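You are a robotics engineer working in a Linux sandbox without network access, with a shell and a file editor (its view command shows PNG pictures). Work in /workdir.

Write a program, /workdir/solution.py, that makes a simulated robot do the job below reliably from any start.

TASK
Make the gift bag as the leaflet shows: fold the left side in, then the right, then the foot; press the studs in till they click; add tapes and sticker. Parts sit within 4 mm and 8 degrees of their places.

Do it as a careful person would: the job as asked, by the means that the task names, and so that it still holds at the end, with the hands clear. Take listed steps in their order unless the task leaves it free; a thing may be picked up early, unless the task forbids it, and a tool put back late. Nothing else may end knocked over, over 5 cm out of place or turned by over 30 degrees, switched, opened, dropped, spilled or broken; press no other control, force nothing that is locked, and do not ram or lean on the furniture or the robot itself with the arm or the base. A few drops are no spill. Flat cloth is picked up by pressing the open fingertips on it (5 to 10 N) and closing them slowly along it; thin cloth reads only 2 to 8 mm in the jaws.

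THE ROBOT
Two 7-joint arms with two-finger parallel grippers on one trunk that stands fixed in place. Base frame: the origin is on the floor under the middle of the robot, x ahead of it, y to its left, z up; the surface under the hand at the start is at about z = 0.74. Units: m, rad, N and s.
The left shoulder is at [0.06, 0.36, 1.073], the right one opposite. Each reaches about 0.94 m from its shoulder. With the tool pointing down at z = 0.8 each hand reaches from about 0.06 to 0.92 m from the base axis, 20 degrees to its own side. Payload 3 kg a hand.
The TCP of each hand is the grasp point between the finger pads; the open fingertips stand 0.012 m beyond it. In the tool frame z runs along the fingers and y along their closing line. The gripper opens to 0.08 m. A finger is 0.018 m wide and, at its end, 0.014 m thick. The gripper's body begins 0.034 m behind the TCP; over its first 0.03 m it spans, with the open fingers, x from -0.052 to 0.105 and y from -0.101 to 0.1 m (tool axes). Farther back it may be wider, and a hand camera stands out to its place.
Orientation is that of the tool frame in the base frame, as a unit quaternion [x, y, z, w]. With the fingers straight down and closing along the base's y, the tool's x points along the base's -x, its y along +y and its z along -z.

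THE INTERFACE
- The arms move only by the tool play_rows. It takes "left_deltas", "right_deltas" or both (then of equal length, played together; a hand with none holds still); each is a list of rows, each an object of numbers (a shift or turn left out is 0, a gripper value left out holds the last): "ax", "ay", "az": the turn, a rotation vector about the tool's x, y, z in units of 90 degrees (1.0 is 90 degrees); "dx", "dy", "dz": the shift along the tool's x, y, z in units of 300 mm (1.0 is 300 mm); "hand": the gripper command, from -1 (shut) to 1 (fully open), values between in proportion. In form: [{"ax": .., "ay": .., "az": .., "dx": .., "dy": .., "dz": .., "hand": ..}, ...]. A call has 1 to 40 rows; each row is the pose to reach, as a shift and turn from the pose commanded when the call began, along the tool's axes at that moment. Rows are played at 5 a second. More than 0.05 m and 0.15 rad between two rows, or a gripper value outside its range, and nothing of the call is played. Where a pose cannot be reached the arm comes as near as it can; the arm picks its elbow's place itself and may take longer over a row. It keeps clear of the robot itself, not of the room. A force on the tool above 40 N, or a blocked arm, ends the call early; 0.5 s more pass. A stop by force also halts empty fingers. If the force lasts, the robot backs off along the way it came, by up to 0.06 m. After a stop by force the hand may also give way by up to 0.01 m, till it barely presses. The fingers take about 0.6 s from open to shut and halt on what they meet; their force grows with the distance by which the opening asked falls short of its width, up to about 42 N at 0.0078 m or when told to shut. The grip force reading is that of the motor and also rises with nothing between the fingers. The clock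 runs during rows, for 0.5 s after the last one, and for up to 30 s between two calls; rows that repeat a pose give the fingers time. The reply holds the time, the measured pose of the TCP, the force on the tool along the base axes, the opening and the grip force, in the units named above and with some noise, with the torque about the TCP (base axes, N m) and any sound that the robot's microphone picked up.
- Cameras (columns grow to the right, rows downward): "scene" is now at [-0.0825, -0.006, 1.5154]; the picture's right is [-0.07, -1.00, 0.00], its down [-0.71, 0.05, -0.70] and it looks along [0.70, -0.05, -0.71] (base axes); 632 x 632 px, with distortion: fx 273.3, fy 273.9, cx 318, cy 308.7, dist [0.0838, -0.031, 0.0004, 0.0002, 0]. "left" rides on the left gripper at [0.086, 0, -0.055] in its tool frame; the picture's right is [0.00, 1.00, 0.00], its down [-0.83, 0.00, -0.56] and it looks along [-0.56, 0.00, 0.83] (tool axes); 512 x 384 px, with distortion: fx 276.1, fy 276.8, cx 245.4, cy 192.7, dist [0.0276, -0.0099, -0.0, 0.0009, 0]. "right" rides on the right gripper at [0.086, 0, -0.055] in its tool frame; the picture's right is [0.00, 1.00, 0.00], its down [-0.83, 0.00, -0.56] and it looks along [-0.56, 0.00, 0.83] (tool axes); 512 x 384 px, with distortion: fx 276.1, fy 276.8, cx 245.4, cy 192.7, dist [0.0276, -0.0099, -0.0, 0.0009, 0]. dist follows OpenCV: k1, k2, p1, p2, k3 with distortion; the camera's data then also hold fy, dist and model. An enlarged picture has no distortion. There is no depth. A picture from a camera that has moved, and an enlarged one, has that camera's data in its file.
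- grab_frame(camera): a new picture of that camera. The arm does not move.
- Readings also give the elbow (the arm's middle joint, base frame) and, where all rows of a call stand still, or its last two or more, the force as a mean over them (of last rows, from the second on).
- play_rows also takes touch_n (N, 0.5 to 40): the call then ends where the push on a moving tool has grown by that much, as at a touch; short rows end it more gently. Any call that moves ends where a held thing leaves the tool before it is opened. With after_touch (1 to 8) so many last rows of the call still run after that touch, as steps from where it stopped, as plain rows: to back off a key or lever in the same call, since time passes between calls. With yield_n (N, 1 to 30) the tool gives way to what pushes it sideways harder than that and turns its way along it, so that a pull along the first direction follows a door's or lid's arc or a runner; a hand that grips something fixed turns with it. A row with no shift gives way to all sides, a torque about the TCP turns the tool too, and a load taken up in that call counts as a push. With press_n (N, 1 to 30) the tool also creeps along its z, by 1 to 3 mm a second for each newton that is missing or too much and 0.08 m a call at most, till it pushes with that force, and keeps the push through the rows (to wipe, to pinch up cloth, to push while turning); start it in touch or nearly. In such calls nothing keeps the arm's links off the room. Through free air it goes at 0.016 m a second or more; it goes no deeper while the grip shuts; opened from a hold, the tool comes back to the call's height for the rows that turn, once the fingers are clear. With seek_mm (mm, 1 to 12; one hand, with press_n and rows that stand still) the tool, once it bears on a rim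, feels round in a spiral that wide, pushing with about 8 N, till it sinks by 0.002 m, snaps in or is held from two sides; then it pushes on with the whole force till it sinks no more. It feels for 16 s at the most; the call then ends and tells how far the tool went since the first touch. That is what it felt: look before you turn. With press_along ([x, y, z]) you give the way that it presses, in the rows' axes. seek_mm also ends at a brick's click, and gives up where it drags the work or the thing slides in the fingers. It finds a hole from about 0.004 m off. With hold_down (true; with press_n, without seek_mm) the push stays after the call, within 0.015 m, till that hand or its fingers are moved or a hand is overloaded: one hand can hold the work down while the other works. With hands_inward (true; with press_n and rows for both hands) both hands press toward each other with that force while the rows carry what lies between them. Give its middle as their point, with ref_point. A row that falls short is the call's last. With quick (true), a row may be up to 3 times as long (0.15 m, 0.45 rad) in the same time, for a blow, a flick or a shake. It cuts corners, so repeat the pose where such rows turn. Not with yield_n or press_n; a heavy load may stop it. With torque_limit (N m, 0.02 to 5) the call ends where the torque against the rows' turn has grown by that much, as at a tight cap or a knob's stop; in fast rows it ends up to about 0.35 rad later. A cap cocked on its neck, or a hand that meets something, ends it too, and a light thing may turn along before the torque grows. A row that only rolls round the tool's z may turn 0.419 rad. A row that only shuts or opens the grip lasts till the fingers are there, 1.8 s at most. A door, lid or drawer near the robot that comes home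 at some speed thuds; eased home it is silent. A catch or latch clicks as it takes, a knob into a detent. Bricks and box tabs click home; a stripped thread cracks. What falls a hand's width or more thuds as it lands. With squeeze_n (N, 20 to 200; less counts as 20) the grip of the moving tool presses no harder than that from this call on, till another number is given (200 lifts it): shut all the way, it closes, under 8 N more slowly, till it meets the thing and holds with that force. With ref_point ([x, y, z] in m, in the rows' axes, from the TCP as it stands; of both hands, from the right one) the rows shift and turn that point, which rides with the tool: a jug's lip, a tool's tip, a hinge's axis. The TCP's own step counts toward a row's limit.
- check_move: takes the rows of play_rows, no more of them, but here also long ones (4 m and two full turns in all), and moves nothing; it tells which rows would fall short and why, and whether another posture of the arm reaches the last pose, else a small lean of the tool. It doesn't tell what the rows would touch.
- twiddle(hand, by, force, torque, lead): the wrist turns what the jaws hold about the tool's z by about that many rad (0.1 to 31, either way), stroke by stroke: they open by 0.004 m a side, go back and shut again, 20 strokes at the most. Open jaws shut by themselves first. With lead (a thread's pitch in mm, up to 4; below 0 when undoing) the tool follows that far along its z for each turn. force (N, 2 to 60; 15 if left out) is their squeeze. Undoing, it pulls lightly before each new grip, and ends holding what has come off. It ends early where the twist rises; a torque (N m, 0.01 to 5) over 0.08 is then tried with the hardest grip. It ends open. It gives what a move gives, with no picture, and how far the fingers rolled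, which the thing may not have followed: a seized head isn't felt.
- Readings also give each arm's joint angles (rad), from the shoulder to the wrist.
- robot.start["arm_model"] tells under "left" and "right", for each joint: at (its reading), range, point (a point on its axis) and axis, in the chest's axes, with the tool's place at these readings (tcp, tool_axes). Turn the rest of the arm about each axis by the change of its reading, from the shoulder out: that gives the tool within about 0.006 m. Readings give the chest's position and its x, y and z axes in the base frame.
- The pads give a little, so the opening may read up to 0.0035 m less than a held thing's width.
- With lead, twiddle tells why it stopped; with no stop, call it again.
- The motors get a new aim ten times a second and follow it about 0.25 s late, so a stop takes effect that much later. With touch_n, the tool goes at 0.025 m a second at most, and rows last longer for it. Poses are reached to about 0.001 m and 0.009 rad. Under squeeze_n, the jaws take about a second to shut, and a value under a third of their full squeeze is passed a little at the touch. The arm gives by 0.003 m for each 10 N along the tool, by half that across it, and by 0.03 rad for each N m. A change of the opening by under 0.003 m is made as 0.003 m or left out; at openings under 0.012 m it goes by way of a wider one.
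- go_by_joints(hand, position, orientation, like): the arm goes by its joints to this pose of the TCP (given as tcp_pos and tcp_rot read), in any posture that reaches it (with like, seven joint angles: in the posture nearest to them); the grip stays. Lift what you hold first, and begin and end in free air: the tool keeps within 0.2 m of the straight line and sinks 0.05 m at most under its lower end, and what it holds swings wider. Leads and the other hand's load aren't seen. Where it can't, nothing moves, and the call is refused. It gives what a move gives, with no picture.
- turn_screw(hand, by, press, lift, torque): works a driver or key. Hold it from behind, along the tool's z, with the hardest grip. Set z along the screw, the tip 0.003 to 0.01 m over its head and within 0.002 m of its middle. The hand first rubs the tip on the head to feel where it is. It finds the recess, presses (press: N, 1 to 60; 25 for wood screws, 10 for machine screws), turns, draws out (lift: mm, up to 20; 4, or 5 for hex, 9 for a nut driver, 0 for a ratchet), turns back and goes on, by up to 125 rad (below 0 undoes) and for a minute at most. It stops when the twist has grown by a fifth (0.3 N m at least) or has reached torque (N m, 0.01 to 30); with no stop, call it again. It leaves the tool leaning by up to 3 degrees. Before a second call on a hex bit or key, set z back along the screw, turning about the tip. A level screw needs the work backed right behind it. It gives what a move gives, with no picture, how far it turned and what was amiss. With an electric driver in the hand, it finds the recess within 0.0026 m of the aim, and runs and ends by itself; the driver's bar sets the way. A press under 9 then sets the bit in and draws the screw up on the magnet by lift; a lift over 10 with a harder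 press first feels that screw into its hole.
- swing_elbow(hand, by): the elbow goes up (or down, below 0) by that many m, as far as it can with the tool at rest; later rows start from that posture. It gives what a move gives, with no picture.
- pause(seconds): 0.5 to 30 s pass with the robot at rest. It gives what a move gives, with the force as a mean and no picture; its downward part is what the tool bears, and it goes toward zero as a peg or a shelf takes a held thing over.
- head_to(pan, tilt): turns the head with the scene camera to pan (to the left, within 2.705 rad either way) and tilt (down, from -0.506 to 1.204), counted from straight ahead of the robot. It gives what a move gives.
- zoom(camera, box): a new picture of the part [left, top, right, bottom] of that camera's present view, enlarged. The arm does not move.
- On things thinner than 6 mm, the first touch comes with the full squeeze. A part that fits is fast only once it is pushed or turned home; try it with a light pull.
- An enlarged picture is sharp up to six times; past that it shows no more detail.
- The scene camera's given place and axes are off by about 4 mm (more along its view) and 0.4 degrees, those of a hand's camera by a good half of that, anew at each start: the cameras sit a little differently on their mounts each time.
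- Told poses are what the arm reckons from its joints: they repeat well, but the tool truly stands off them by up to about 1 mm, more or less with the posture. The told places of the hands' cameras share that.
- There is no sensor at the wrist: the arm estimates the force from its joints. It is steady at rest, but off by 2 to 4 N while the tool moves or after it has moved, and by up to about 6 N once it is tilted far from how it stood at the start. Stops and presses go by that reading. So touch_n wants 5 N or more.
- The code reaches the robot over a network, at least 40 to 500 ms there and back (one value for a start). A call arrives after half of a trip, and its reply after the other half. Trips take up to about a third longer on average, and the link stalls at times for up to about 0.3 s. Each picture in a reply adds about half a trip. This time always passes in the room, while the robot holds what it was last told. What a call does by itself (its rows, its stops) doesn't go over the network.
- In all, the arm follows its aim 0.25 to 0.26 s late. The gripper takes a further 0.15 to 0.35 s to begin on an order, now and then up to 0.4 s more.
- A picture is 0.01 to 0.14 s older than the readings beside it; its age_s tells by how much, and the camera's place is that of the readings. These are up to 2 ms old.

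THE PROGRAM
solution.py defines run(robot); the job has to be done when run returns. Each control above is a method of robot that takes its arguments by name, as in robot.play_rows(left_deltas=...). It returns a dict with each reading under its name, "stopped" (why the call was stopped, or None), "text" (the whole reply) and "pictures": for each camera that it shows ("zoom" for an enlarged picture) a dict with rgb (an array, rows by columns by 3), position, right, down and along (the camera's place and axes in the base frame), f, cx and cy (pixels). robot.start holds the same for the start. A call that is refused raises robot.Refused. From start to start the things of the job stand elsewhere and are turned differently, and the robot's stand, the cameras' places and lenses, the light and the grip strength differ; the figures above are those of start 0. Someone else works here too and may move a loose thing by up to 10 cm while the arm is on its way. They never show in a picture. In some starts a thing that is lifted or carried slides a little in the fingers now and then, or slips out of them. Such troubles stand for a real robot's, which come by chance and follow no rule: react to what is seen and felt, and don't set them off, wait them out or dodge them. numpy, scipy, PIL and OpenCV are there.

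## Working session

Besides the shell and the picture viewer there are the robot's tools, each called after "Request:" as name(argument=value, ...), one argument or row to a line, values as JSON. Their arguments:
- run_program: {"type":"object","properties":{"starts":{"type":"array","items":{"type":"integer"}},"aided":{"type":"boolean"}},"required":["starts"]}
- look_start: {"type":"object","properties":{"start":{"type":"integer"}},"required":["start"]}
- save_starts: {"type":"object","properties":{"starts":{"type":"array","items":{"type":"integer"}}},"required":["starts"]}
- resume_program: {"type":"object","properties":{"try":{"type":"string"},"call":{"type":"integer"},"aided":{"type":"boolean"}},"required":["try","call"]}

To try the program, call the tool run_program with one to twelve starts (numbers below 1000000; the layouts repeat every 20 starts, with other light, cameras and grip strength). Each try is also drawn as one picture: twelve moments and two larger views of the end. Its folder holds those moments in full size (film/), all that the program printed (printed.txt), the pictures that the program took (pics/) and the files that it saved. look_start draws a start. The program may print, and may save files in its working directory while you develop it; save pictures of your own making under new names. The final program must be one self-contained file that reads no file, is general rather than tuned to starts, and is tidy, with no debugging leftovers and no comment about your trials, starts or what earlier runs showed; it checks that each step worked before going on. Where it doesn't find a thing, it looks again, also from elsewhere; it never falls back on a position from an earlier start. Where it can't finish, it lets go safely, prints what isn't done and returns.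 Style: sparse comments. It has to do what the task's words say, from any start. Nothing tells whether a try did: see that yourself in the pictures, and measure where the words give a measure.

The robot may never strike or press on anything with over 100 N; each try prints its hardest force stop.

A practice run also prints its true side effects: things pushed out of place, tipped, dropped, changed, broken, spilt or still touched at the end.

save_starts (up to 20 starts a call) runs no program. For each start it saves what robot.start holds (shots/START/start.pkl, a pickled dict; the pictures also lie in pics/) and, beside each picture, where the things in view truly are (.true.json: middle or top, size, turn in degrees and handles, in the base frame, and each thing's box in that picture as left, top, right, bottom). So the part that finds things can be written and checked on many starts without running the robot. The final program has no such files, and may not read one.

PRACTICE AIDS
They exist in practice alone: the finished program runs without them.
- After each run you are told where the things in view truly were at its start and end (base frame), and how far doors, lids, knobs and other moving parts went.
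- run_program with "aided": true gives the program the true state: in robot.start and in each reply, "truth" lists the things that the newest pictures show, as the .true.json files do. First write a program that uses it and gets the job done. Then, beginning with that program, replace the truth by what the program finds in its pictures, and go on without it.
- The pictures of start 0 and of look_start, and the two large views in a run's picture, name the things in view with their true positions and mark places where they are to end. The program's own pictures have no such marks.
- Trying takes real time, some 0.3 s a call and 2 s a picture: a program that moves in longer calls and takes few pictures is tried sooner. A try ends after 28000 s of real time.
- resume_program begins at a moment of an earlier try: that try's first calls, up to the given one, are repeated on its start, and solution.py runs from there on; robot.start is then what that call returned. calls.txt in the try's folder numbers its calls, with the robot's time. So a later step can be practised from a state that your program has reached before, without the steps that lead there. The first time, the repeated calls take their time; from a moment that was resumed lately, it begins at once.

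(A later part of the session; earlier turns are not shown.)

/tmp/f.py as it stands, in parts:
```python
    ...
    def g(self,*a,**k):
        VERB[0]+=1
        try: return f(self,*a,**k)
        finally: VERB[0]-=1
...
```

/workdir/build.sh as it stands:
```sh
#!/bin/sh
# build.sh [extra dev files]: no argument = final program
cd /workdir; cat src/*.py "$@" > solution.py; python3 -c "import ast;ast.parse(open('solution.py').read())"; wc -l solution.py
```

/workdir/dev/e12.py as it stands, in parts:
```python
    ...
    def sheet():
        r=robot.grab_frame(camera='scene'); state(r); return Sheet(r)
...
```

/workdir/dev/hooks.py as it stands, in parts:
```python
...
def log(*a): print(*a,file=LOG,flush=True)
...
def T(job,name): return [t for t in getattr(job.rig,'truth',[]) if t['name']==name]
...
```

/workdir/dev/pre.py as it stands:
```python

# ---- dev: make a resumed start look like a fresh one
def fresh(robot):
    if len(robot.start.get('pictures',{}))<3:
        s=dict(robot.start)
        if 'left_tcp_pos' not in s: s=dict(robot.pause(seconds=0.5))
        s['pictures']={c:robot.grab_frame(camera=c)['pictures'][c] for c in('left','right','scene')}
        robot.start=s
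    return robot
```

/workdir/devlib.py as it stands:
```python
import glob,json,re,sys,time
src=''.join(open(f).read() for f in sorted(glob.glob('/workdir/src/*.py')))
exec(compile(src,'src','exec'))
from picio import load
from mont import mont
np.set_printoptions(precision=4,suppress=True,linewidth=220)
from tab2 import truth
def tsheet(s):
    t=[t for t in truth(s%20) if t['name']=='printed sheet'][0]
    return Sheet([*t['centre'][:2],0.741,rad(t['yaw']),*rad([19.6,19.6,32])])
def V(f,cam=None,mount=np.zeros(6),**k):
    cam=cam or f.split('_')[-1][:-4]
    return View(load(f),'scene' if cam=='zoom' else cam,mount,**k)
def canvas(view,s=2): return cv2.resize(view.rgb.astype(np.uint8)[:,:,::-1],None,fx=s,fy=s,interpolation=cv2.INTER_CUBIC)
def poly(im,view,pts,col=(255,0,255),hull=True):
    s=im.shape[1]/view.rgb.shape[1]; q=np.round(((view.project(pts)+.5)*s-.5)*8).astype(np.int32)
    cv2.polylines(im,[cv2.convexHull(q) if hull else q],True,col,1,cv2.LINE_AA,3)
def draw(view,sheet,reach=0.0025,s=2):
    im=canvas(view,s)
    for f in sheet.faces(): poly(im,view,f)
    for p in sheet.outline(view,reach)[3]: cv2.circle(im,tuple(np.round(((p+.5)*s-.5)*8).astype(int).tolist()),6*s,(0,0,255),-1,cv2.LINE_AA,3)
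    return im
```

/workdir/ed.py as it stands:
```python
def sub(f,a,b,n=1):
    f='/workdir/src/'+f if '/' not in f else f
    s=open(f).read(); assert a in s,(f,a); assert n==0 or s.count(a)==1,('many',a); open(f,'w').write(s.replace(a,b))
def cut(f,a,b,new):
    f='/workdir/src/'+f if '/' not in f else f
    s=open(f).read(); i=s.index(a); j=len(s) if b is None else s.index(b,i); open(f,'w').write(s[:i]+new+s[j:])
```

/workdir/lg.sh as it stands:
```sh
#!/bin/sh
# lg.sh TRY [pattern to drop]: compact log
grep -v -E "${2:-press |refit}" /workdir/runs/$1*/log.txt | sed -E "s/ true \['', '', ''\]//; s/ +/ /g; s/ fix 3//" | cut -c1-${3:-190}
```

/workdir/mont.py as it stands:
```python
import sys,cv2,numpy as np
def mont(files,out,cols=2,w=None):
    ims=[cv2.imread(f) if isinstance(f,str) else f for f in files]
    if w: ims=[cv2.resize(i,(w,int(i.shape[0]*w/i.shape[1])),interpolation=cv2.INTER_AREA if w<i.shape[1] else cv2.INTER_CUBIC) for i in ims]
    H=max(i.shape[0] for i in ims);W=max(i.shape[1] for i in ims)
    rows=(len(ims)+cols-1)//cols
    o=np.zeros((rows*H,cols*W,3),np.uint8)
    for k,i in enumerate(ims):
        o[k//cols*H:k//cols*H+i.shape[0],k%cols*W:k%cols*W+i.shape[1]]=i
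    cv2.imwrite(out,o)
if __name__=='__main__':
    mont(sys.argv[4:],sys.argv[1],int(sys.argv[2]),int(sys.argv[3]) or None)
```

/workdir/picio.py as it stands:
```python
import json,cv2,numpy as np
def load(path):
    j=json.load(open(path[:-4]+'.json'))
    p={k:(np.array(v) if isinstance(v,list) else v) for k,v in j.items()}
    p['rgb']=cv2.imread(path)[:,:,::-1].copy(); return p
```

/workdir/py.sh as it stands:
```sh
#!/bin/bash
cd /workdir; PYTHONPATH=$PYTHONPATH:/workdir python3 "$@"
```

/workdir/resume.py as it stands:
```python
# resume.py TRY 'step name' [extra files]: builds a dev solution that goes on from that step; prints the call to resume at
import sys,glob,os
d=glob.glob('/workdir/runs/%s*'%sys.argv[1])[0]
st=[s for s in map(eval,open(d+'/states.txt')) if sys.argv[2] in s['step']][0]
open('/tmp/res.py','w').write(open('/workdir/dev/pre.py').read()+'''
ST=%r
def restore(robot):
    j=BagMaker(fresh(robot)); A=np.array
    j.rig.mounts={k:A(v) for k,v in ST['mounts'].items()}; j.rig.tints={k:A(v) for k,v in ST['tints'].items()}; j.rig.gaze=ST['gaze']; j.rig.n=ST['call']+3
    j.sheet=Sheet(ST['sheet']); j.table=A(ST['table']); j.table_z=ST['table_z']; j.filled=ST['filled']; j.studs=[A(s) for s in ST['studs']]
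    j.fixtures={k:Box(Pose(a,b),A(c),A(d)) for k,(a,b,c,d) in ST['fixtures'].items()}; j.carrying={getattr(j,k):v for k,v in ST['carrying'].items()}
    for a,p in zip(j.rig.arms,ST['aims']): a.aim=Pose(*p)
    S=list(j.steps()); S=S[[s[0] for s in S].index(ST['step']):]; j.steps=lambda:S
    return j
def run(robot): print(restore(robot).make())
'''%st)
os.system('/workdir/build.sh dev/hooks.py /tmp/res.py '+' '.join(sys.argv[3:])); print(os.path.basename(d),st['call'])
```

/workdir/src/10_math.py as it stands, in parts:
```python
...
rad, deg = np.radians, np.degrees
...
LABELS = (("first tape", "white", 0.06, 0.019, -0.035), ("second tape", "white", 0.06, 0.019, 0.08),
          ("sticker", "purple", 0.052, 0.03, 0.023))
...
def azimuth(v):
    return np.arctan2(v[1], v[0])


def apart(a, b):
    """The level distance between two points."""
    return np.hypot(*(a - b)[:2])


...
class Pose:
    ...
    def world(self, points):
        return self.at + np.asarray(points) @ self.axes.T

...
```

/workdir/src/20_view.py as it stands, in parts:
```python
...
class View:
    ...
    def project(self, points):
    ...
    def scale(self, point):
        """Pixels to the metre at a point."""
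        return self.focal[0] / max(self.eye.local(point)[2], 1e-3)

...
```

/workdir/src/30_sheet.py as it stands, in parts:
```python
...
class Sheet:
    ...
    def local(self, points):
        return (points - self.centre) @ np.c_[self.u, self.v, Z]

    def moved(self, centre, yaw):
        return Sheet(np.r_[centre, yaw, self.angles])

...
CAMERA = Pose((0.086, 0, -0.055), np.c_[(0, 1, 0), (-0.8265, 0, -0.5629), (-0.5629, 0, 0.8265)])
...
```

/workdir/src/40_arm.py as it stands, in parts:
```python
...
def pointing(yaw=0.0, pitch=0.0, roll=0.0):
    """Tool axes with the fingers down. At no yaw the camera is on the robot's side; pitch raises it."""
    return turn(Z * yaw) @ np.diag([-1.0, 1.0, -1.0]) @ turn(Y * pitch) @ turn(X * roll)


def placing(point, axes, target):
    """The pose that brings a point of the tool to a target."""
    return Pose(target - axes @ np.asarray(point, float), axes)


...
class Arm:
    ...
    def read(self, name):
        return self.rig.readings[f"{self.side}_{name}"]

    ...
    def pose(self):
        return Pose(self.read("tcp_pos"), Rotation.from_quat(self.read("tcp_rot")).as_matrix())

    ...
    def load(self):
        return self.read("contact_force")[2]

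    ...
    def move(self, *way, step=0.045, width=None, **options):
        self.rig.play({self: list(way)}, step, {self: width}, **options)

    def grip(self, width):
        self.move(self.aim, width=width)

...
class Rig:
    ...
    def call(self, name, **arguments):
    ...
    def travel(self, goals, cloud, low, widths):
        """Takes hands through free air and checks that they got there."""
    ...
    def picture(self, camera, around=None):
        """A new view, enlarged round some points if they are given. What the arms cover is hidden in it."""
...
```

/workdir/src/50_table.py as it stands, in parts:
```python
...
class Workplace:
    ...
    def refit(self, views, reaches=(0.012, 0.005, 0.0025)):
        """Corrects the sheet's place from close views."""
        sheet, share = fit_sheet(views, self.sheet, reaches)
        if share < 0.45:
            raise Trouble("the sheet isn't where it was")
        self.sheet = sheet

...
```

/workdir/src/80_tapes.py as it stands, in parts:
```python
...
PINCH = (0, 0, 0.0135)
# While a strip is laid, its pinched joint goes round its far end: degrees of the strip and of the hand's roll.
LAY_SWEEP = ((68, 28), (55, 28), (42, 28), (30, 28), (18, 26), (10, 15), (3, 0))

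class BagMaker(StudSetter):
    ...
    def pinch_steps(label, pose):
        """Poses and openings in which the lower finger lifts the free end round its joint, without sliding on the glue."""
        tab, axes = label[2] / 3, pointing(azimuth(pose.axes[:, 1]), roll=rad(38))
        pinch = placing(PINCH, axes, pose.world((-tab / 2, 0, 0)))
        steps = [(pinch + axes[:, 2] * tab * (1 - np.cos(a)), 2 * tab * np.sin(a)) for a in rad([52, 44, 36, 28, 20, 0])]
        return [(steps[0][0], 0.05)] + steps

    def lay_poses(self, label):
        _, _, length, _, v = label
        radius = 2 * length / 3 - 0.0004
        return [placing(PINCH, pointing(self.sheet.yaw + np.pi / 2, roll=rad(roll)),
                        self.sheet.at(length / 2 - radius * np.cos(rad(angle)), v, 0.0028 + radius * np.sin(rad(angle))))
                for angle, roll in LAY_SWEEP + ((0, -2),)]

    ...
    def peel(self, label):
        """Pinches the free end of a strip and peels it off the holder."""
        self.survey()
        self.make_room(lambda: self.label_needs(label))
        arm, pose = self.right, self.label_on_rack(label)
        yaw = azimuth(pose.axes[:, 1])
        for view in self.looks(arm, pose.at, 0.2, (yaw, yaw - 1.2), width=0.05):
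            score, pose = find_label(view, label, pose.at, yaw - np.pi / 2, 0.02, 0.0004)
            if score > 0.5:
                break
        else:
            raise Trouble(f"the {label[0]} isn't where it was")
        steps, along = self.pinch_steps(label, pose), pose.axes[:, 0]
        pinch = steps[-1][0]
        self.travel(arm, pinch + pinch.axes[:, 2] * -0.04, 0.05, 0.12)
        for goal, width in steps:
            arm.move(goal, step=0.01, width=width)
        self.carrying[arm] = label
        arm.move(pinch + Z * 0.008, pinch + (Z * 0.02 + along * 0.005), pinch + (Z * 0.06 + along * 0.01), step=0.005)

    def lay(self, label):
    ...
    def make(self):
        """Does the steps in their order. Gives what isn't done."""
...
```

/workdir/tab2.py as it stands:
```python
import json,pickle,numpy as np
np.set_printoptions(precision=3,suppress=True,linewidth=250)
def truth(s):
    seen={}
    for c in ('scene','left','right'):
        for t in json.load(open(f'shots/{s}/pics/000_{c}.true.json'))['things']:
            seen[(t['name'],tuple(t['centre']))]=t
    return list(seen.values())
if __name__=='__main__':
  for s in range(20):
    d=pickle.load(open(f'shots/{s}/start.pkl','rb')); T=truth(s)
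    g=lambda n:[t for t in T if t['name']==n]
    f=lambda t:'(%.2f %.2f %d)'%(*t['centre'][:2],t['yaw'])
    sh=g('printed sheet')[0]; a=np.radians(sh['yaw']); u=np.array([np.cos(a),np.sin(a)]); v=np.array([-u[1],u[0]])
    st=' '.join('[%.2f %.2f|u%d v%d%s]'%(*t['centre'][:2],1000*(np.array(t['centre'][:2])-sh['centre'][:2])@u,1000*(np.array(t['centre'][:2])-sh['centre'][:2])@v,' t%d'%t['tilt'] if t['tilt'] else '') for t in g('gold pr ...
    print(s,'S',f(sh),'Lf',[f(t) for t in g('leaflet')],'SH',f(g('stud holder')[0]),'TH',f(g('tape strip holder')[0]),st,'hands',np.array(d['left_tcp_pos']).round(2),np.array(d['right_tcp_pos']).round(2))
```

View /tmp/a.png

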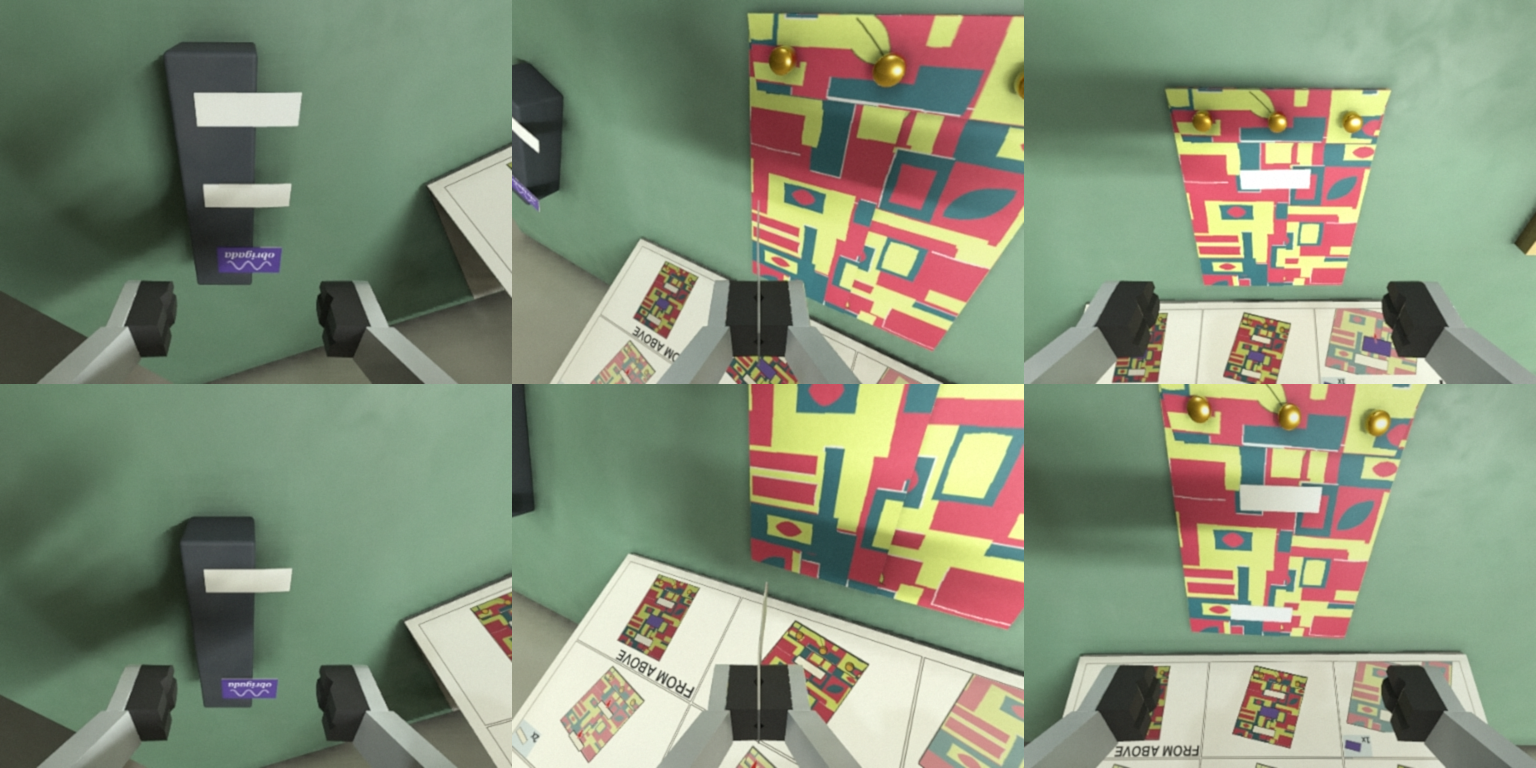

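```bash
cd /workdir && grep -E "refit|label_e" runs/039_start46/log.txt runs/037_start4[56]/log.txt runs/031_start64/log.txt| grep -B1 label_e | cut -c1-170
```

```text
runs/039_start46/log.txt: 231   359  refit S(0.493 -0.006 -89) err [-0.7  1.8  0.3] 0.4 ang [179. 180. 168.] true ['179.6', '179.7', '179.6']
runs/039_start46/log.txt: 240   375  label_error seen [  0.5 -36. ] 0.0 true [(array([ -0., -36.,   4.]), 1.0)]
runs/039_start46/log.txt: 258   413  refit S(0.495 -0.020 -91) err [-0.   2.1  0.3] -0.7 ang [179. 180. 167.] true ['179.6', '179.7', '179.6']
runs/039_start46/log.txt: 267   429  label_error seen [ 9.1 78.6] 1.4 true [(array([ 8.5, 79.8,  4. ]), 0.0)]
runs/039_start46/log.txt: 286   469  refit S(0.495 -0.033 -93) err [-0.2  2.6  0.3] 0.5 ang [179. 180. 166.] true ['179.6', '179.7', '179.6']
runs/039_start46/log.txt: 295   483  label_error seen [-1.1 23.4] 1.7 true [(array([-1.2, 23.1,  4. ]), 0.0)]
--
runs/037_start45/log.txt: 182   311  refit S(0.440 0.041 -92) err [0.1 0.9 0.1] 0.2 ang [178. 179. 167.] true ['179.6', '179.7', '179.6']
runs/037_start45/log.txt: 191   328  label_error seen [  1.5 -35.4] 0.0 true [(array([  0.2, -34. ,   5. ]), 0.0)]
runs/037_start45/log.txt: 207   364  refit S(0.441 0.015 -92) err [ 0.7 -0.   0.1] 0.1 ang [180. 180. 167.] true ['179.6', '179.7', '179.6']
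runs/037_start45/log.txt: 216   380  label_error seen [ 1.  81.5] 2.9 true [(array([ 0.1, 82.1,  4. ]), 0.0)]
runs/037_start45/log.txt: 232   416  refit S(0.441 -0.013 -91) err [1.1 0.2 0.2] 0.6 ang [179. 180. 167.] true ['179.6', '179.7', '179.6']
runs/037_start45/log.txt: 242   432  label_error seen [ 2.5 24.1] 1.7 true [(array([ 2.2, 24.1,  5. ]), 0.0)]
--
runs/037_start46/log.txt: 232   367  refit S(0.493 -0.006 -89) err [-0.6  2.1  0.2] 0.4 ang [179. 180. 168.] true ['179.6', '179.7', '179.6']
runs/037_start46/log.txt: 241   383  label_error seen [  5.  -36.1] 1.4 true [(array([  5.4, -36.1,   4. ]), 0.0)]
--
runs/031_start64/log.txt: 178   315  refit S(0.563 0.041 -87) err [ 0.1 -1.   0.3] 0.6 ang [179. 180. 168.] true ['179.6', '179.7', '179.6']
runs/031_start64/log.txt: 187   332  label_error seen [ -0. -36.] 0.0 true [(array([  0.1, -36.1,   5. ]), 0.0)]
runs/031_start64/log.txt: 200   366  refit S(0.568 0.014 -87) err [ 0.6 -1.1  0.3] -0.2 ang [180. 180. 168.] true ['179.6', '179.7', '179.6']
runs/031_start64/log.txt: 209   383  label_error seen [ 3.  80.4] 1.4 true [(array([ 1.8, 81. ,  4. ]), 1.0)]
runs/031_start64/log.txt: 224   421  refit S(0.569 -0.012 -87) err [ 0.2 -0.8  0.4] 0.6 ang [179. 180. 169.] true ['179.6', '179.7', '179.6']
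runs/031_start64/log.txt: 233   437  label_error seen [-0.5 24. ] 1.7 true [(array([-0.2, 24. ,  4. ]), 0.0)]
```

```bash
cd /workdir && cat > /tmp/g.py <<'EOF'
def tr(self,tag):
    self.rig.picture('right',self.right.pose.world(np.array([(0,-.05,0.0),(0,.05,0.06)])))
    t=T(self,'printed sheet'); o=''
    if t:
        s=self.sheet.moved(np.array(t[0]['centre']),rad(t[0]['yaw']))
        o=str(t[0]['centre'])+str([(s.local(np.array(q['centre']))*1e3,q['yaw'],q.get('tilt')) for q in T(self,'white tape strip')+T(self,'purple sticker') if apart(np.array(q['centre']),self.right.pose.at)<0.04])
    log(tag,o,np.round(self.right.read('contact_force'),1),(self.right.pose.at*1e3).round(1))
def lay(self,label):
    arm=self.right
    self.travel(arm, self.lay_poses(label)[0] + Z * 0.07, low=0.13)
    self.refit([self.picture("right")])
    poses = self.lay_poses(label)
    arm.move(poses[0] + Z * 0.01); tr(self,'above')
    for k,p in enumerate(poses[:-1]): arm.move(p,step=0.004); tr(self,k)
    arm.move(poses[-1] + Z * -0.004, step=0.002); tr(self,'down')
    del self.carrying[arm]
    arm.grip(0.016); tr(self,'16')
    arm.grip(0.06); tr(self,'60')
    arm.move(arm.aim + Z * 0.06, step=0.01); tr(self,'up')
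    raise SystemExit
BagMaker.lay=lay
def run(robot):
    try: restore(robot).make()
    except SystemExit: pass
EOF
python3 resume.py 039_start46 'laying the second' /tmp/g.py
```

```text
1622 solution.py
039_start46 256
```

Request:
resume_program(
  try="039_start46",
  call=256,
  aided=true,
)

```text
start 46: the program ran to its end; ended at 431 s after 29 calls; force stops 0; side effects: none; picture: runs/040_start46/film.png
truly, at the start (base frame, m): printed sheet middle [0.457, -0.036, 0.74], turned -64.0 degrees; white tape strip middle [0.488, -0.333, 0.785], turned -124.0 degrees; white tape strip middle [0.538, -0.367, 0.785], turned -124.0 degrees; purple sticker middle [0.592, -0.402, 0.786], turned -124.0 degrees; gold press stud middle [0.417, 0.187, 0.747], turned -106.0 degrees; gold press stud middle [0.593, 0.283, 0.747], turned -99.0 degrees; gold press stud middle [0.425, -0.043, 0.748], turned -37.0 degrees; leaflet middle [0.73, -0.039, 0.873], turned -89.0 degrees; printed sheet right flap middle [0.512, -0.147, 0.756], turned to 19.7 degrees (shut 180.0, open 0.0); tape strip holder middle [0.531, -0.386, 0.762], turned -124.0 degrees; stud holder middle [0.468, 0.24, 0.748], turned -90.0 degrees; printed sheet left flap middle [0.404, 0.075, 0.756], turned to 19.7 degrees (shut 180.0, open 0.0); printed sheet foot flap middle [0.342, -0.092, 0.751], turned to 32.0 degrees (shut 180.0, open 0.0)
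truly, at the end (base frame, m): printed sheet middle [0.496, -0.039, 0.74], turned -89.0 degrees; white tape strip middle [0.576, -0.037, 0.744], turned -88.0 degrees; white tape strip middle [0.46, -0.036, 0.744], turned -89.0 degrees; purple sticker middle [0.592, -0.402, 0.786], turned -124.0 degrees; gold press stud middle [0.406, 0.015, 0.749], turned -15.0 degrees; gold press stud middle [0.408, -0.095, 0.749], turned -98.0 degrees; gold press stud middle [0.407, -0.04, 0.749], turned -36.0 degrees; printed sheet left flap middle [0.497, -0.005, 0.742], turned to 179.6 degrees (shut 180.0, open 0.0); printed sheet right flap middle [0.498, -0.073, 0.744], turned to 179.7 degrees (shut 180.0, open 0.0); leaflet middle [0.73, -0.039, 0.873], turned -89.0 degrees; printed sheet foot flap middle [0.406, -0.04, 0.745], turned to 179.6 degrees (shut 180.0, open 0.0); stud holder middle [0.468, 0.24, 0.748], turned -90.0 degrees; tape strip holder middle [0.531, -0.386, 0.762], turned -124.0 degrees
truly, parts that move: printed sheet right flap turns from 180 (shut) to 0 (open) degrees: 19.7 at the start, 19.7 to 180.3 on the way, 179.7 at the end; printed sheet left flap turns from 180 (shut) to 0 (open) degrees: 19.7 at the start, 19.7 to 180.1 on the way, 179.6 at the end; printed sheet foot flap turns from 180 (shut) to 0 (open) degrees: 32 at the start, 32 to 179.6 on the way, 179.6 at the end
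```

```bash
cd /workdir && ./lg.sh 040_start46 xxx; cd runs/040_start46/pics; python3 /workdir/mont.py /tmp/a.png 4 400 $(ls *zoom.png)
```

```text
 259 0 >attempt laying the second tape
 261 414 refit S(0.496 -0.012 -90) err [0.6 2.4 0.3] -0.1 ang [180. 180. 167.] true ['179.6', '179.7', '179.6']
above [0.495, -0.014, 0.74][(array([22., 80., 44.]), -90.0, 47)] [ 0.1 -0.4 1.4] [575.4 -20.2 802.6]
0 [0.495, -0.014, 0.74][(array([23., 80., 35.]), -90.0, 43)] [ 0.5 -0.8 1.5] [575.2 -20.2 792.3]
1 [0.495, -0.014, 0.74][(array([17., 80., 32.]), -91.0, 39)] [ 1.3 -0.2 2. ] [575.5 -13.2 788. ]
2 [0.495, -0.014, 0.74][(array([10., 80., 26.]), -91.0, 40)] [1.6 0.1 0.8] [575.4 -6.6 781.7]
3 [0.495, -0.014, 0.74][(array([ 7., 80., 23.]), -91.0, 37)] [ 0.3 -0.7 1.2] [575.9 -1.1 775.6]
4 [0.495, -0.014, 0.741][(array([ 5., 80., 18.]), -91.0, 29)] [ 0.3 -0.9 0. ] [575.9 2. 768. ]
5 [0.495, -0.016, 0.741][(array([ 6.4, 79.9, 16. ]), -90.0, 12)] [-0.2 0.3 -0.3] [575.4 0.6 763.6]
6 [0.495, -0.016, 0.741][(array([ 8.4, 79.9, 14. ]), -90.0, 1)] [-0.6 0.1 0.5] [575.5 -1.8 759.4]
down [0.495, -0.016, 0.74][(array([ 8.4, 80.9, 13. ]), -90.0, 1)] [-1.7 -2.7 10.4] [576.3 -2.1 757.7]
16 [0.496, -0.017, 0.74][(array([ 4.4, 79.9, 13. ]), -88.0, 0)] [-0.9 -0.2 2.3] [576.3 -1.8 758.2]
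60 [0.496, -0.038, 0.74][(array([-0.6, 80. , 4. ]), -88.0, 0)] [-0.1 0.9 3. ] [576.5 -1.5 758.5]
up [0.496, -0.039, 0.74][(array([-0.6, 80. , 4. ]), -88.0, 0)] [ 0.1 -0.2 -1. ] [575.3 -3. 813. ]
```

View /tmp/a.png

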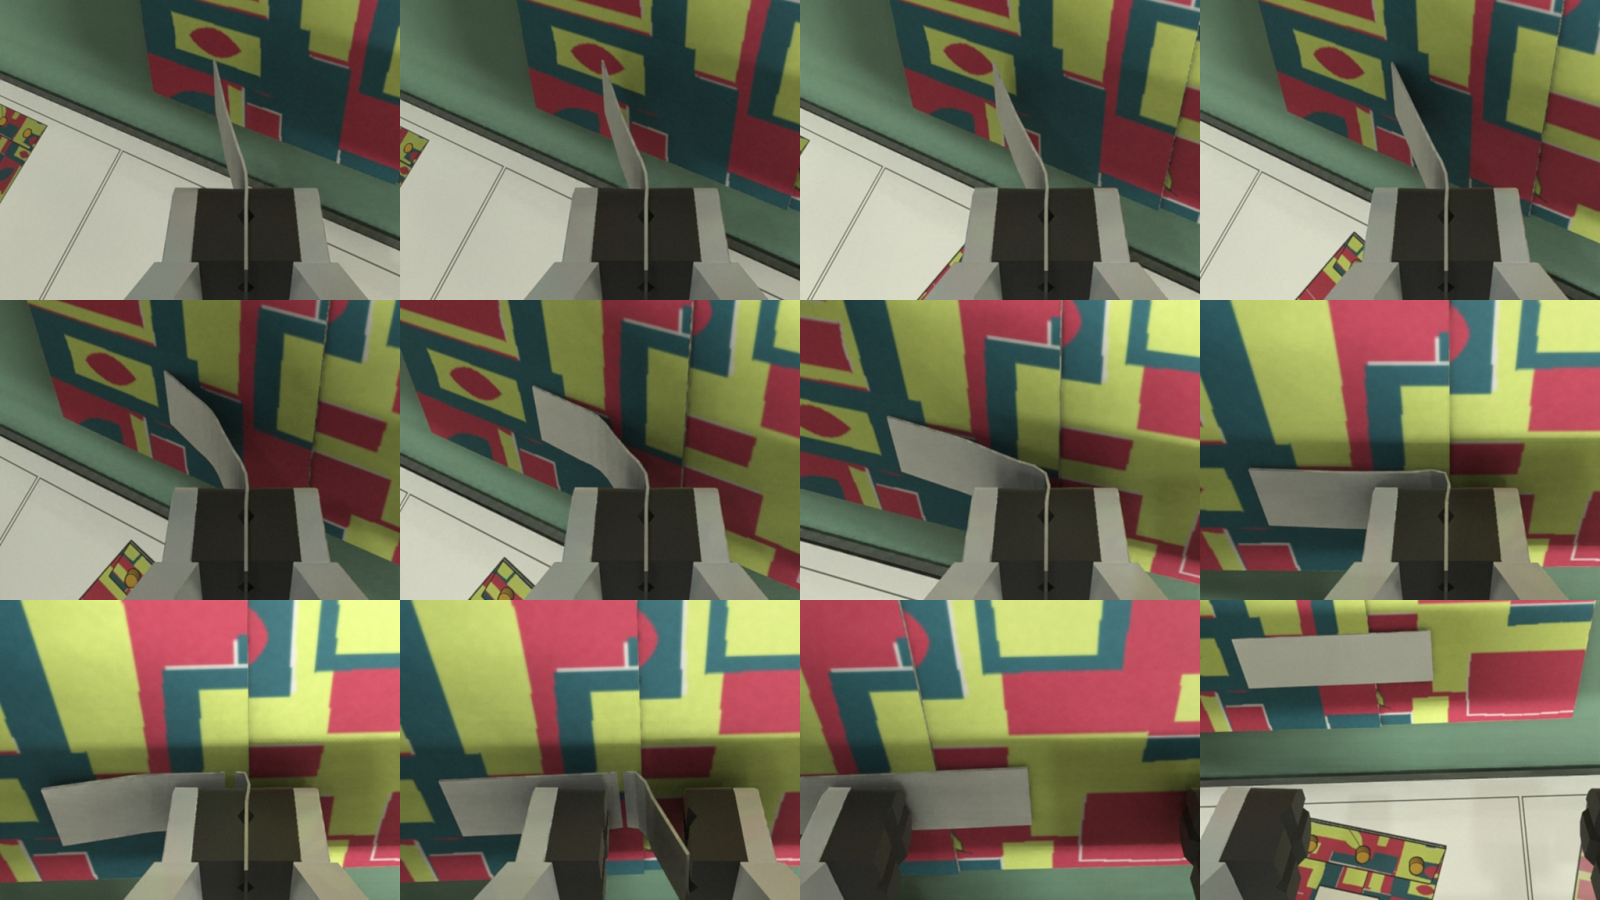

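```bash
cd /workdir && cp /tmp/g.py dev/laytest.py && python3 - <<'EOF'
s=open('/workdir/dev/laytest.py').read()
i=s.index("    arm.move(poses[0] + Z * 0.01)"); j=s.index("    raise SystemExit")
s=s[:i]+'''    arm.move(poses[0] + Z * 0.01)
    arm.move(*poses[:-1],step=0.004)
    def test(tag,p):
        tr(self,tag)
        arm.move(poses[-2],poses[-2]+Z*0.002,poses[-2]+(Z*0.002-self.sheet.u*0.008),step=0.002); tr(self,tag+' pulled')
        arm.move(poses[-2]+Z*0.002,step=0.002); tr(self,tag+' back')
    test('touch',None)
    arm.move(poses[-1] + Z * -0.004, step=0.002); test('down',None)
    J=poses[-1].world(PINCH)
    arm.move(placing(PINCH,pointing(self.sheet.yaw+np.pi/2,roll=rad(-14)),J+Z*0.002),step=0.004)
    arm.move(arm.aim+Z*-0.005,step=0.002); self.rig.call('pause',seconds=1.0); test('rolled',None)
'''+s[j:]
open('/tmp/g.py','w').write(s)
EOF
python3 resume.py 039_start46 'laying the second' /tmp/g.py
```

```text
1626 solution.py
039_start46 256
```

Request:
resume_program(
  try="039_start46",
  call=256,
  aided=true,
)

```text
start 46: the program ran to its end; ended at 438 s after 26 calls; force stops 0; side effects: seam tape is still touched; picture: runs/041_start46/film.png
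truly, at the start (base frame, m): printed sheet middle [0.457, -0.036, 0.74], turned -64.0 degrees; white tape strip middle [0.488, -0.333, 0.785], turned -124.0 degrees; white tape strip middle [0.538, -0.367, 0.785], turned -124.0 degrees; purple sticker middle [0.592, -0.402, 0.786], turned -124.0 degrees; gold press stud middle [0.417, 0.187, 0.747], turned -106.0 degrees; gold press stud middle [0.593, 0.283, 0.747], turned -99.0 degrees; gold press stud middle [0.425, -0.043, 0.748], turned -37.0 degrees; leaflet middle [0.73, -0.039, 0.873], turned -89.0 degrees; printed sheet right flap middle [0.512, -0.147, 0.756], turned to 19.7 degrees (shut 180.0, open 0.0); tape strip holder middle [0.531, -0.386, 0.762], turned -124.0 degrees; stud holder middle [0.468, 0.24, 0.748], turned -90.0 degrees; printed sheet left flap middle [0.404, 0.075, 0.756], turned to 19.7 degrees (shut 180.0, open 0.0); printed sheet foot flap middle [0.342, -0.092, 0.751], turned to 32.0 degrees (shut 180.0, open 0.0)
truly, at the end (base frame, m): printed sheet middle [0.495, -0.017, 0.74], turned -89.0 degrees; white tape strip middle [0.574, -0.024, 0.755], turned -90.0 degrees; white tape strip middle [0.459, -0.014, 0.744], turned -90.0 degrees; purple sticker middle [0.592, -0.402, 0.786], turned -124.0 degrees; gold press stud middle [0.406, 0.037, 0.749], turned -15.0 degrees; gold press stud middle [0.407, -0.073, 0.749], turned -98.0 degrees; gold press stud middle [0.406, -0.018, 0.749], turned -37.0 degrees; printed sheet left flap middle [0.496, 0.017, 0.742], turned to 179.6 degrees (shut 180.0, open 0.0); printed sheet right flap middle [0.497, -0.051, 0.744], turned to 179.7 degrees (shut 180.0, open 0.0); leaflet middle [0.73, -0.039, 0.873], turned -89.0 degrees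; printed sheet foot flap middle [0.405, -0.018, 0.745], turned to 179.6 degrees (shut 180.0, open 0.0); stud holder middle [0.468, 0.24, 0.748], turned -90.0 degrees; tape strip holder middle [0.531, -0.386, 0.762], turned -124.0 degrees
truly, parts that move: printed sheet right flap turns from 180 (shut) to 0 (open) degrees: 19.7 at the start, 19.7 to 180.3 on the way, 179.7 at the end; printed sheet left flap turns from 180 (shut) to 0 (open) degrees: 19.7 at the start, 19.7 to 180.1 on the way, 179.6 at the end; printed sheet foot flap turns from 180 (shut) to 0 (open) degrees: 32 at the start, 32 to 179.6 on the way, 179.6 at the end
```

```bash
cd /workdir && ./lg.sh 041_start46 xxx; cd runs/041_start46/pics; python3 /workdir/mont.py /tmp/a.png 3 400 $(ls *zoom.png)
```

```text
 259 0 >attempt laying the second tape
 261 414 refit S(0.496 -0.012 -90) err [0.7 2.4 0.3] -0.1 ang [180. 180. 167.] true ['179.6', '179.7', '179.6']
touch [0.495, -0.016, 0.741][(array([ 8.4, 78.9, 14. ]), -90.0, 1)] [-0.8 -0.2 0.1] [575.2 -1.6 759.4]
touch pulled [0.495, -0.009, 0.741][(array([ 8.4, 79.9, 15. ]), -90.0, 9)] [-0.8 -0.2 -0.4] [575.4 5.5 761.5]
touch back [0.495, -0.016, 0.741][(array([ 9.4, 78.8, 15. ]), -90.0, 9)] [ 0.7 -0.2 1.6] [575.4 -2.4 761.7]
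down [0.496, -0.016, 0.74][(array([ 8.4, 78.9, 13. ]), -90.0, 0)] [-1.8 -1.1 9.5] [576.2 -2.3 757.6]
down pulled [0.495, -0.009, 0.74][(array([ 7.4, 79.9, 16. ]), -90.0, 7)] [0.3 0.1 0.3] [575.8 6. 761.3]
down back [0.496, -0.017, 0.741][(array([ 7., 79., 15.]), -90.0, 8)] [-0.7 -0.6 0.3] [575.8 -2.3 761.1]
rolled [0.496, -0.017, 0.74][(array([ 7.4, 78.9, 14. ]), -90.0, 6)] [-3.2 0.2 13.5] [576.2 -4.8 760.2]
rolled pulled [0.496, -0.009, 0.741][(array([ 8.4, 78.9, 15. ]), -90.0, 7)] [-0.3 -1. 0.7] [576. 5.5 761.5]
rolled back [0.495, -0.017, 0.74][(array([ 8.4, 78.9, 15. ]), -90.0, 6)] [ 0.4 -0.3 0.5] [575. -2.1 760.6]
```

View /tmp/a.png

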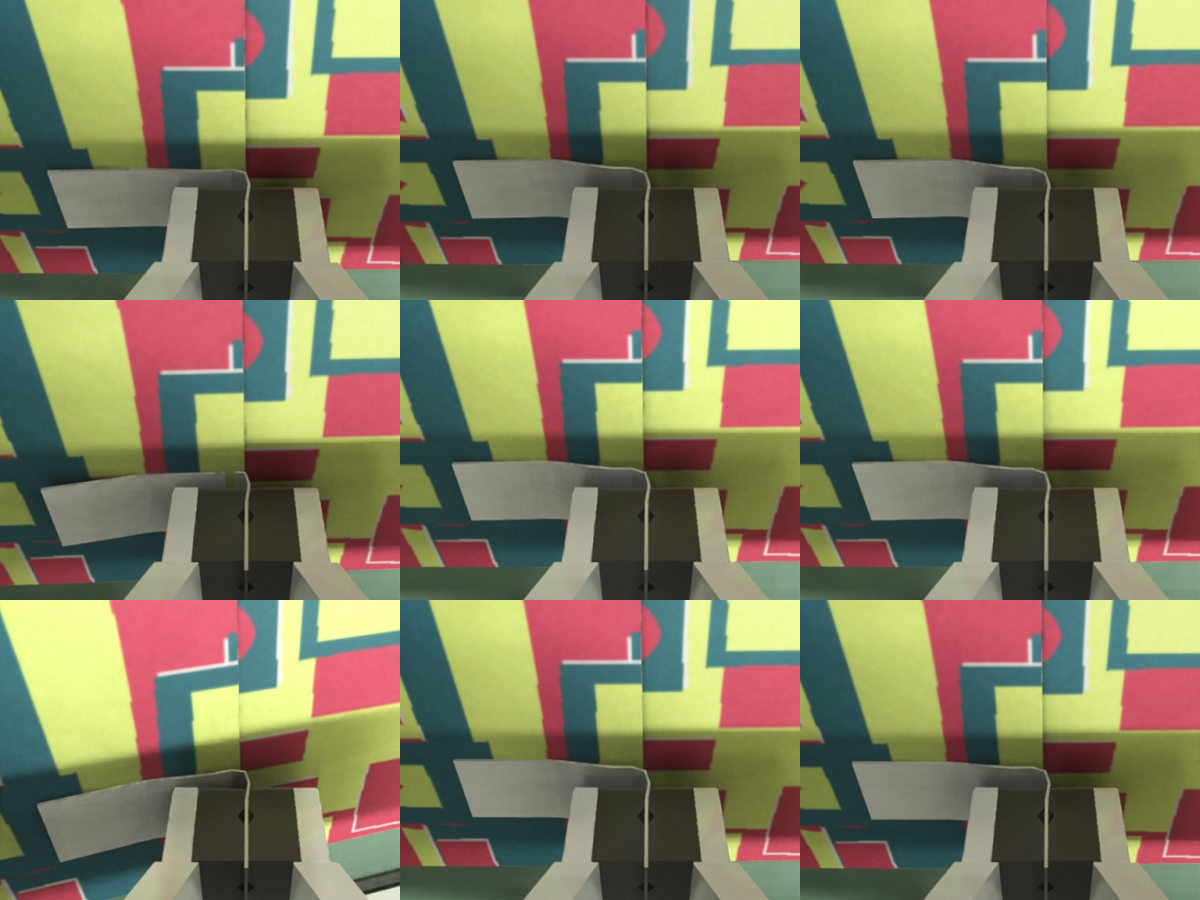

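```bash
cd /workdir && cat > /tmp/t.py <<'EOF'
from devlib import *
st=[eval(l) for l in open('runs/039_start46/states.txt')][0]
m=np.array(st['mounts']['right'])
ims=[]
f40=sorted(glob.glob('runs/040_start46/pics/*zoom.png'))
for f in [f40[0],f40[7],'runs/039_start46/pics/268_right.png','runs/039_start46/pics/298_right.png','runs/039_start46/pics/328_right.png']+sorted(glob.glob('runs/037_start46/pics/*right.png'))[-4:]:
    v=V(f,'right',m)
    W=lambda p:v.told.world(CAMERA.local(np.array(p)/1000))
    s=8/ (v.scale(W((9.5,0,30)))/1000)
    im=canvas(v,s)
    for x,col in((9.5,(255,0,255)),(-9.5,(255,255,0))):
      for z in(-6.5,13.5,33.5,53.5):
        poly(im,v,W([(x,3,z),(x,8,z)]),col,False)
    c=(v.project(W((9.5,0,22)))*s).astype(int)
    im=cv2.copyMakeBorder(im,400,400,400,400,0)[c[1]+400-200:c[1]+400+220,c[0]+400-170:c[0]+400+130]
    ims.append(im)
mont(ims,'/tmp/a.png',5)
EOF
./py.sh /tmp/t.py
```

```text
(no output)
```

View /tmp/a.png

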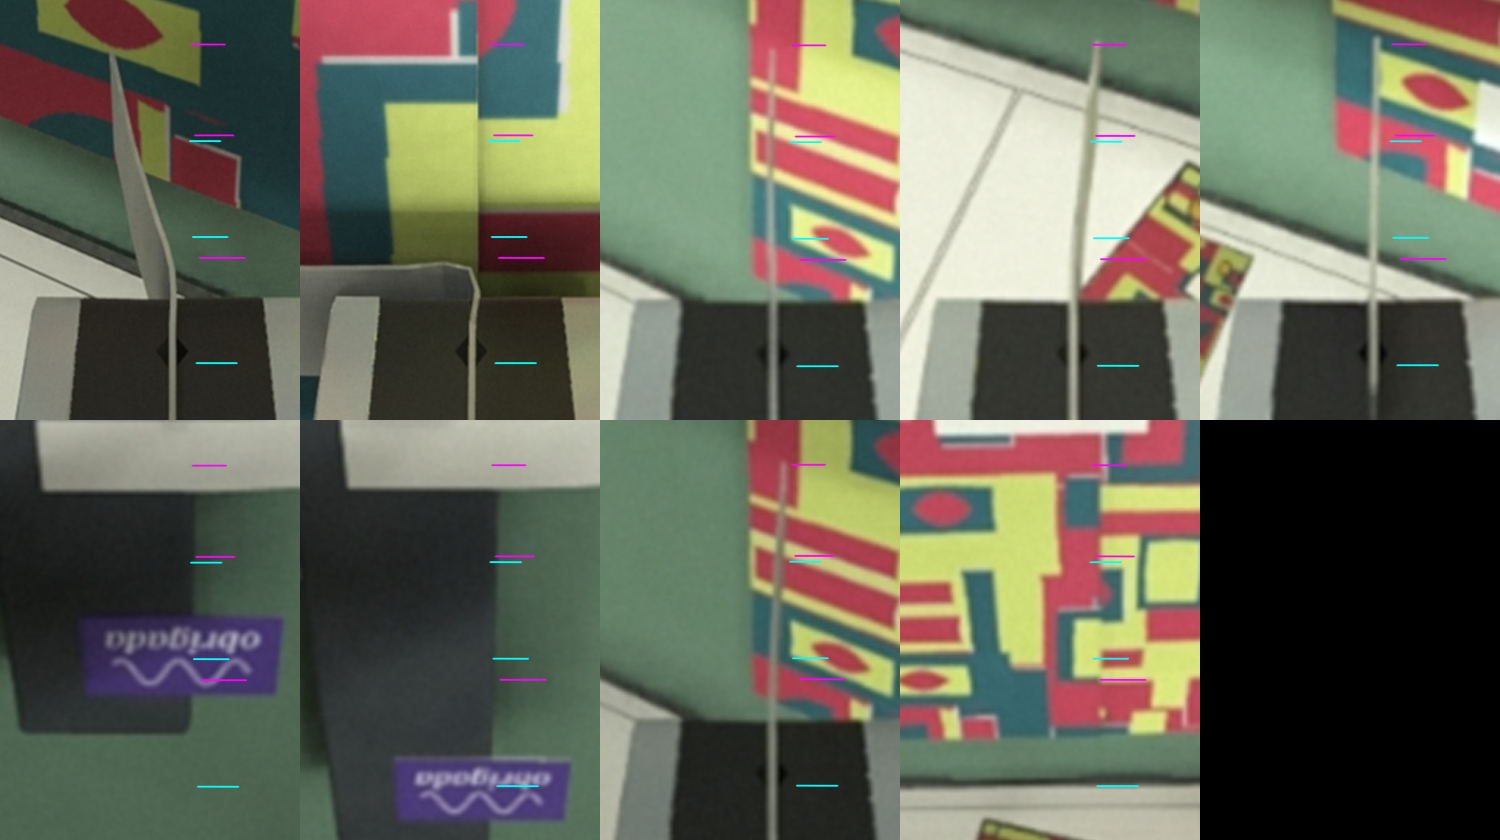

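```bash
cd /workdir && cat > /tmp/e.py <<'EOF'
from ed import *
sub('80_tapes.py','''LAY_SWEEP = ((68, 28), (55, 28), (42, 28), (30, 28), (18, 26), (10, 15), (3, 0))''','''LAY_SWEEP = ((64, 34), (52, 34), (40, 33), (30, 29), (18, 25), (10, 15), (3, 0))
# Rolling upright while it is peeled leaves a strip curled forward, so that it lands flat: advance, rise and roll.
PEEL_SWEEP = ((0.0, 0.006, 38), (0.002, 0.013, 10), (0.005, 0.02, -12), (0.015, 0.05, -15))''')
sub('80_tapes.py','''        steps, along = self.pinch_steps(label, pose), pose.axes[:, 0]
''','''        steps = self.pinch_steps(label, pose)
''')
sub('80_tapes.py','''        arm.move(pinch + Z * 0.008, pinch + (Z * 0.02 + along * 0.005), pinch + (Z * 0.06 + along * 0.01), step=0.005)
''','''        arm.move(*[placing(PINCH, pointing(azimuth(pose.axes[:, 1]), roll=rad(roll)), pose.world((ahead - label[2] / 6, 0, rise)))
                   for ahead, rise, roll in PEEL_SWEEP], step=0.004)
''')
EOF
./py.sh /tmp/e.py
cat > dev/hang.py <<'EOF'

_lp=BagMaker.peel
def peel(self,label):
    _lp(self,label)
    v=self.rig.picture('right',self.right.pose.world(np.array([(0,-.04,0.0),(0,.04,0.06)])))
    cv2.imwrite('hang%d.png'%LABELS.index(label),v.rgb.astype(np.uint8)[:,:,::-1])
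BagMaker.peel=peel
EOF
python3 resume.py 037_start46 'taking the first tape' dev/hang.py
```

```text
1608 solution.py
037_start46 212
```

Request:
resume_program(
  try="037_start46",
  call=212,
  aided=true,
)

```text
start 46: the program ran to its end; ended at 512 s after 93 calls; force stops 0; side effects: none; picture: runs/042_start46/film.png
truly, at the start (base frame, m): printed sheet middle [0.457, -0.036, 0.74], turned -64.0 degrees; white tape strip middle [0.488, -0.333, 0.785], turned -124.0 degrees; white tape strip middle [0.538, -0.367, 0.785], turned -124.0 degrees; purple sticker middle [0.592, -0.402, 0.786], turned -124.0 degrees; gold press stud middle [0.417, 0.187, 0.747], turned -106.0 degrees; gold press stud middle [0.593, 0.283, 0.747], turned -99.0 degrees; gold press stud middle [0.425, -0.043, 0.748], turned -37.0 degrees; leaflet middle [0.73, -0.039, 0.873], turned -89.0 degrees; printed sheet right flap middle [0.512, -0.147, 0.756], turned to 19.7 degrees (shut 180.0, open 0.0); tape strip holder middle [0.531, -0.386, 0.762], turned -124.0 degrees; stud holder middle [0.468, 0.24, 0.748], turned -90.0 degrees; printed sheet left flap middle [0.404, 0.075, 0.756], turned to 19.7 degrees (shut 180.0, open 0.0); printed sheet foot flap middle [0.342, -0.092, 0.751], turned to 32.0 degrees (shut 180.0, open 0.0)
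truly, at the end (base frame, m): printed sheet middle [0.497, -0.059, 0.74], turned -86.0 degrees; white tape strip middle [0.579, -0.056, 0.744], turned -87.0 degrees; white tape strip middle [0.461, -0.063, 0.744], turned -87.0 degrees; purple sticker middle [0.518, -0.058, 0.744], turned -86.0 degrees; gold press stud middle [0.405, -0.009, 0.749], turned -13.0 degrees; gold press stud middle [0.412, -0.119, 0.749], turned -95.0 degrees; gold press stud middle [0.408, -0.064, 0.749], turned -34.0 degrees; tape strip holder middle [0.531, -0.386, 0.762], turned -124.0 degrees; stud holder middle [0.468, 0.24, 0.748], turned -90.0 degrees
truly, parts that move: printed sheet right flap turns from 180 (shut) to 0 (open) degrees: 19.7 at the start, 19.7 to 180.3 on the way, 179.7 at the end; printed sheet left flap turns from 180 (shut) to 0 (open) degrees: 19.7 at the start, 19.7 to 180.1 on the way, 179.6 at the end; printed sheet foot flap turns from 180 (shut) to 0 (open) degrees: 32 at the start, 32 to 179.6 on the way, 179.6 at the end
[]
```

```bash
cd /workdir && ./lg.sh 042_start46 ; cd runs/042_start46; python3 /workdir/mont.py /tmp/a.png 3 400 hang*.png
```

```text
 215 0 >attempt taking the first tape
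 218 338 survey S(0.497 -0.008 -89) err [ 2.6 -0.3 0.2] 0.3 ang [180. 180. 167.] studs []
 218 338 free_shift [0. 0. 0.] cost 0.000 room 0.028
 229 360 peel w 0.0002
 230 360 >attempt laying the first tape
 230 360 free_shift [0. 0. 0.] cost 0.000 room 0.028
 239 376 >attempt smoothing the first tape
 241 378 label_error seen [ 2.4 -37.1] 0.0 true [(array([ 0.7, -36. , 4. ]), -1.0)]
 244 390 >attempt taking the second tape
 247 395 survey S(0.498 -0.032 -88) err [2.7 0.1 0.3] -0.3 ang [180. 180. 169.] studs []
 247 395 free_shift [0. 0. 0.] cost 0.000 room 0.027
 258 417 peel w 0.0000
 259 417 >attempt laying the second tape
 259 417 free_shift [0. 0. 0.] cost 0.000 room 0.027
 269 434 >attempt smoothing the second tape
 271 436 label_error seen [ 1.5 80.4] 1.4 true [(array([ 2.2, 81. , 4. ]), 0.0)]
 274 449 >attempt taking the sticker
 277 456 survey S(0.497 -0.030 -87) err [ 1.9 -0.1 0.3] 0.2 ang [180. 180. 168.] studs []
 277 456 free_shift [0. 0. 0.] cost 0.000 room 0.025
 289 479 peel w 0.0000
 290 479 >attempt laying the sticker
 290 479 free_shift [0. 0. 0.] cost 0.000 room 0.025
 299 495 >attempt smoothing the sticker
 301 497 label_error seen [ 0.4 21.5] 0.0 true [(array([ 1.1, 21. , 4. ]), 1.0)]
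 304 509 >attempt parking
```

View /tmp/a.png

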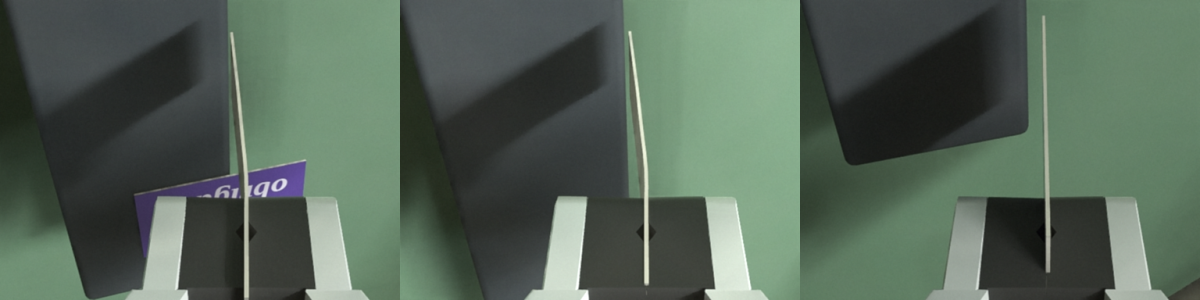

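```bash
cd /workdir && cat > dev/hangs.py <<'EOF'
# hangs.py TRY...: crops of the strip in the jaws (right pictures with shut jaws)
from devlib import *
ims=[]
for t in sys.argv[1:]:
  for d in sorted(glob.glob('runs/%s*'%t)):
    for f in sorted(glob.glob(d+'/pics/*_right.png')):
        p=load(f); 
        if not 0.4<abs(p['right'][2])<0.7 or abs(p['right'][1])<0.6 or p['along'][0]<0.3: continue
        im=cv2.imread(f); im=cv2.resize(im[180:320,195:295],None,fx=2,fy=2,interpolation=cv2.INTER_CUBIC); cv2.putText(im,d[-7:],(2,14),0,.5,(0,255,255)); ims.append(im)
mont(ims,'/tmp/a.png',min(len(ims),6))
EOF
./py.sh dev/hangs.py 042_ 031_start64 037_start45; grep refit runs/042_start46/log.txt
```

```text
 232   363  refit S(0.494 -0.006 -89) err [-0.5  2.2  0.2] 0.4 ang [179. 180. 169.] true ['179.6', '179.7', '179.6']
 262   421  refit S(0.496 -0.029 -89) err [1.2 2.6 0.3] -0.7 ang [180. 180. 169.] true ['179.6', '179.7', '179.6']
 292   482  refit S(0.495 -0.028 -86) err [-0.1  2.1  0.3] 0.6 ang [179. 180. 168.] true ['179.6', '179.7', '179.6']
```

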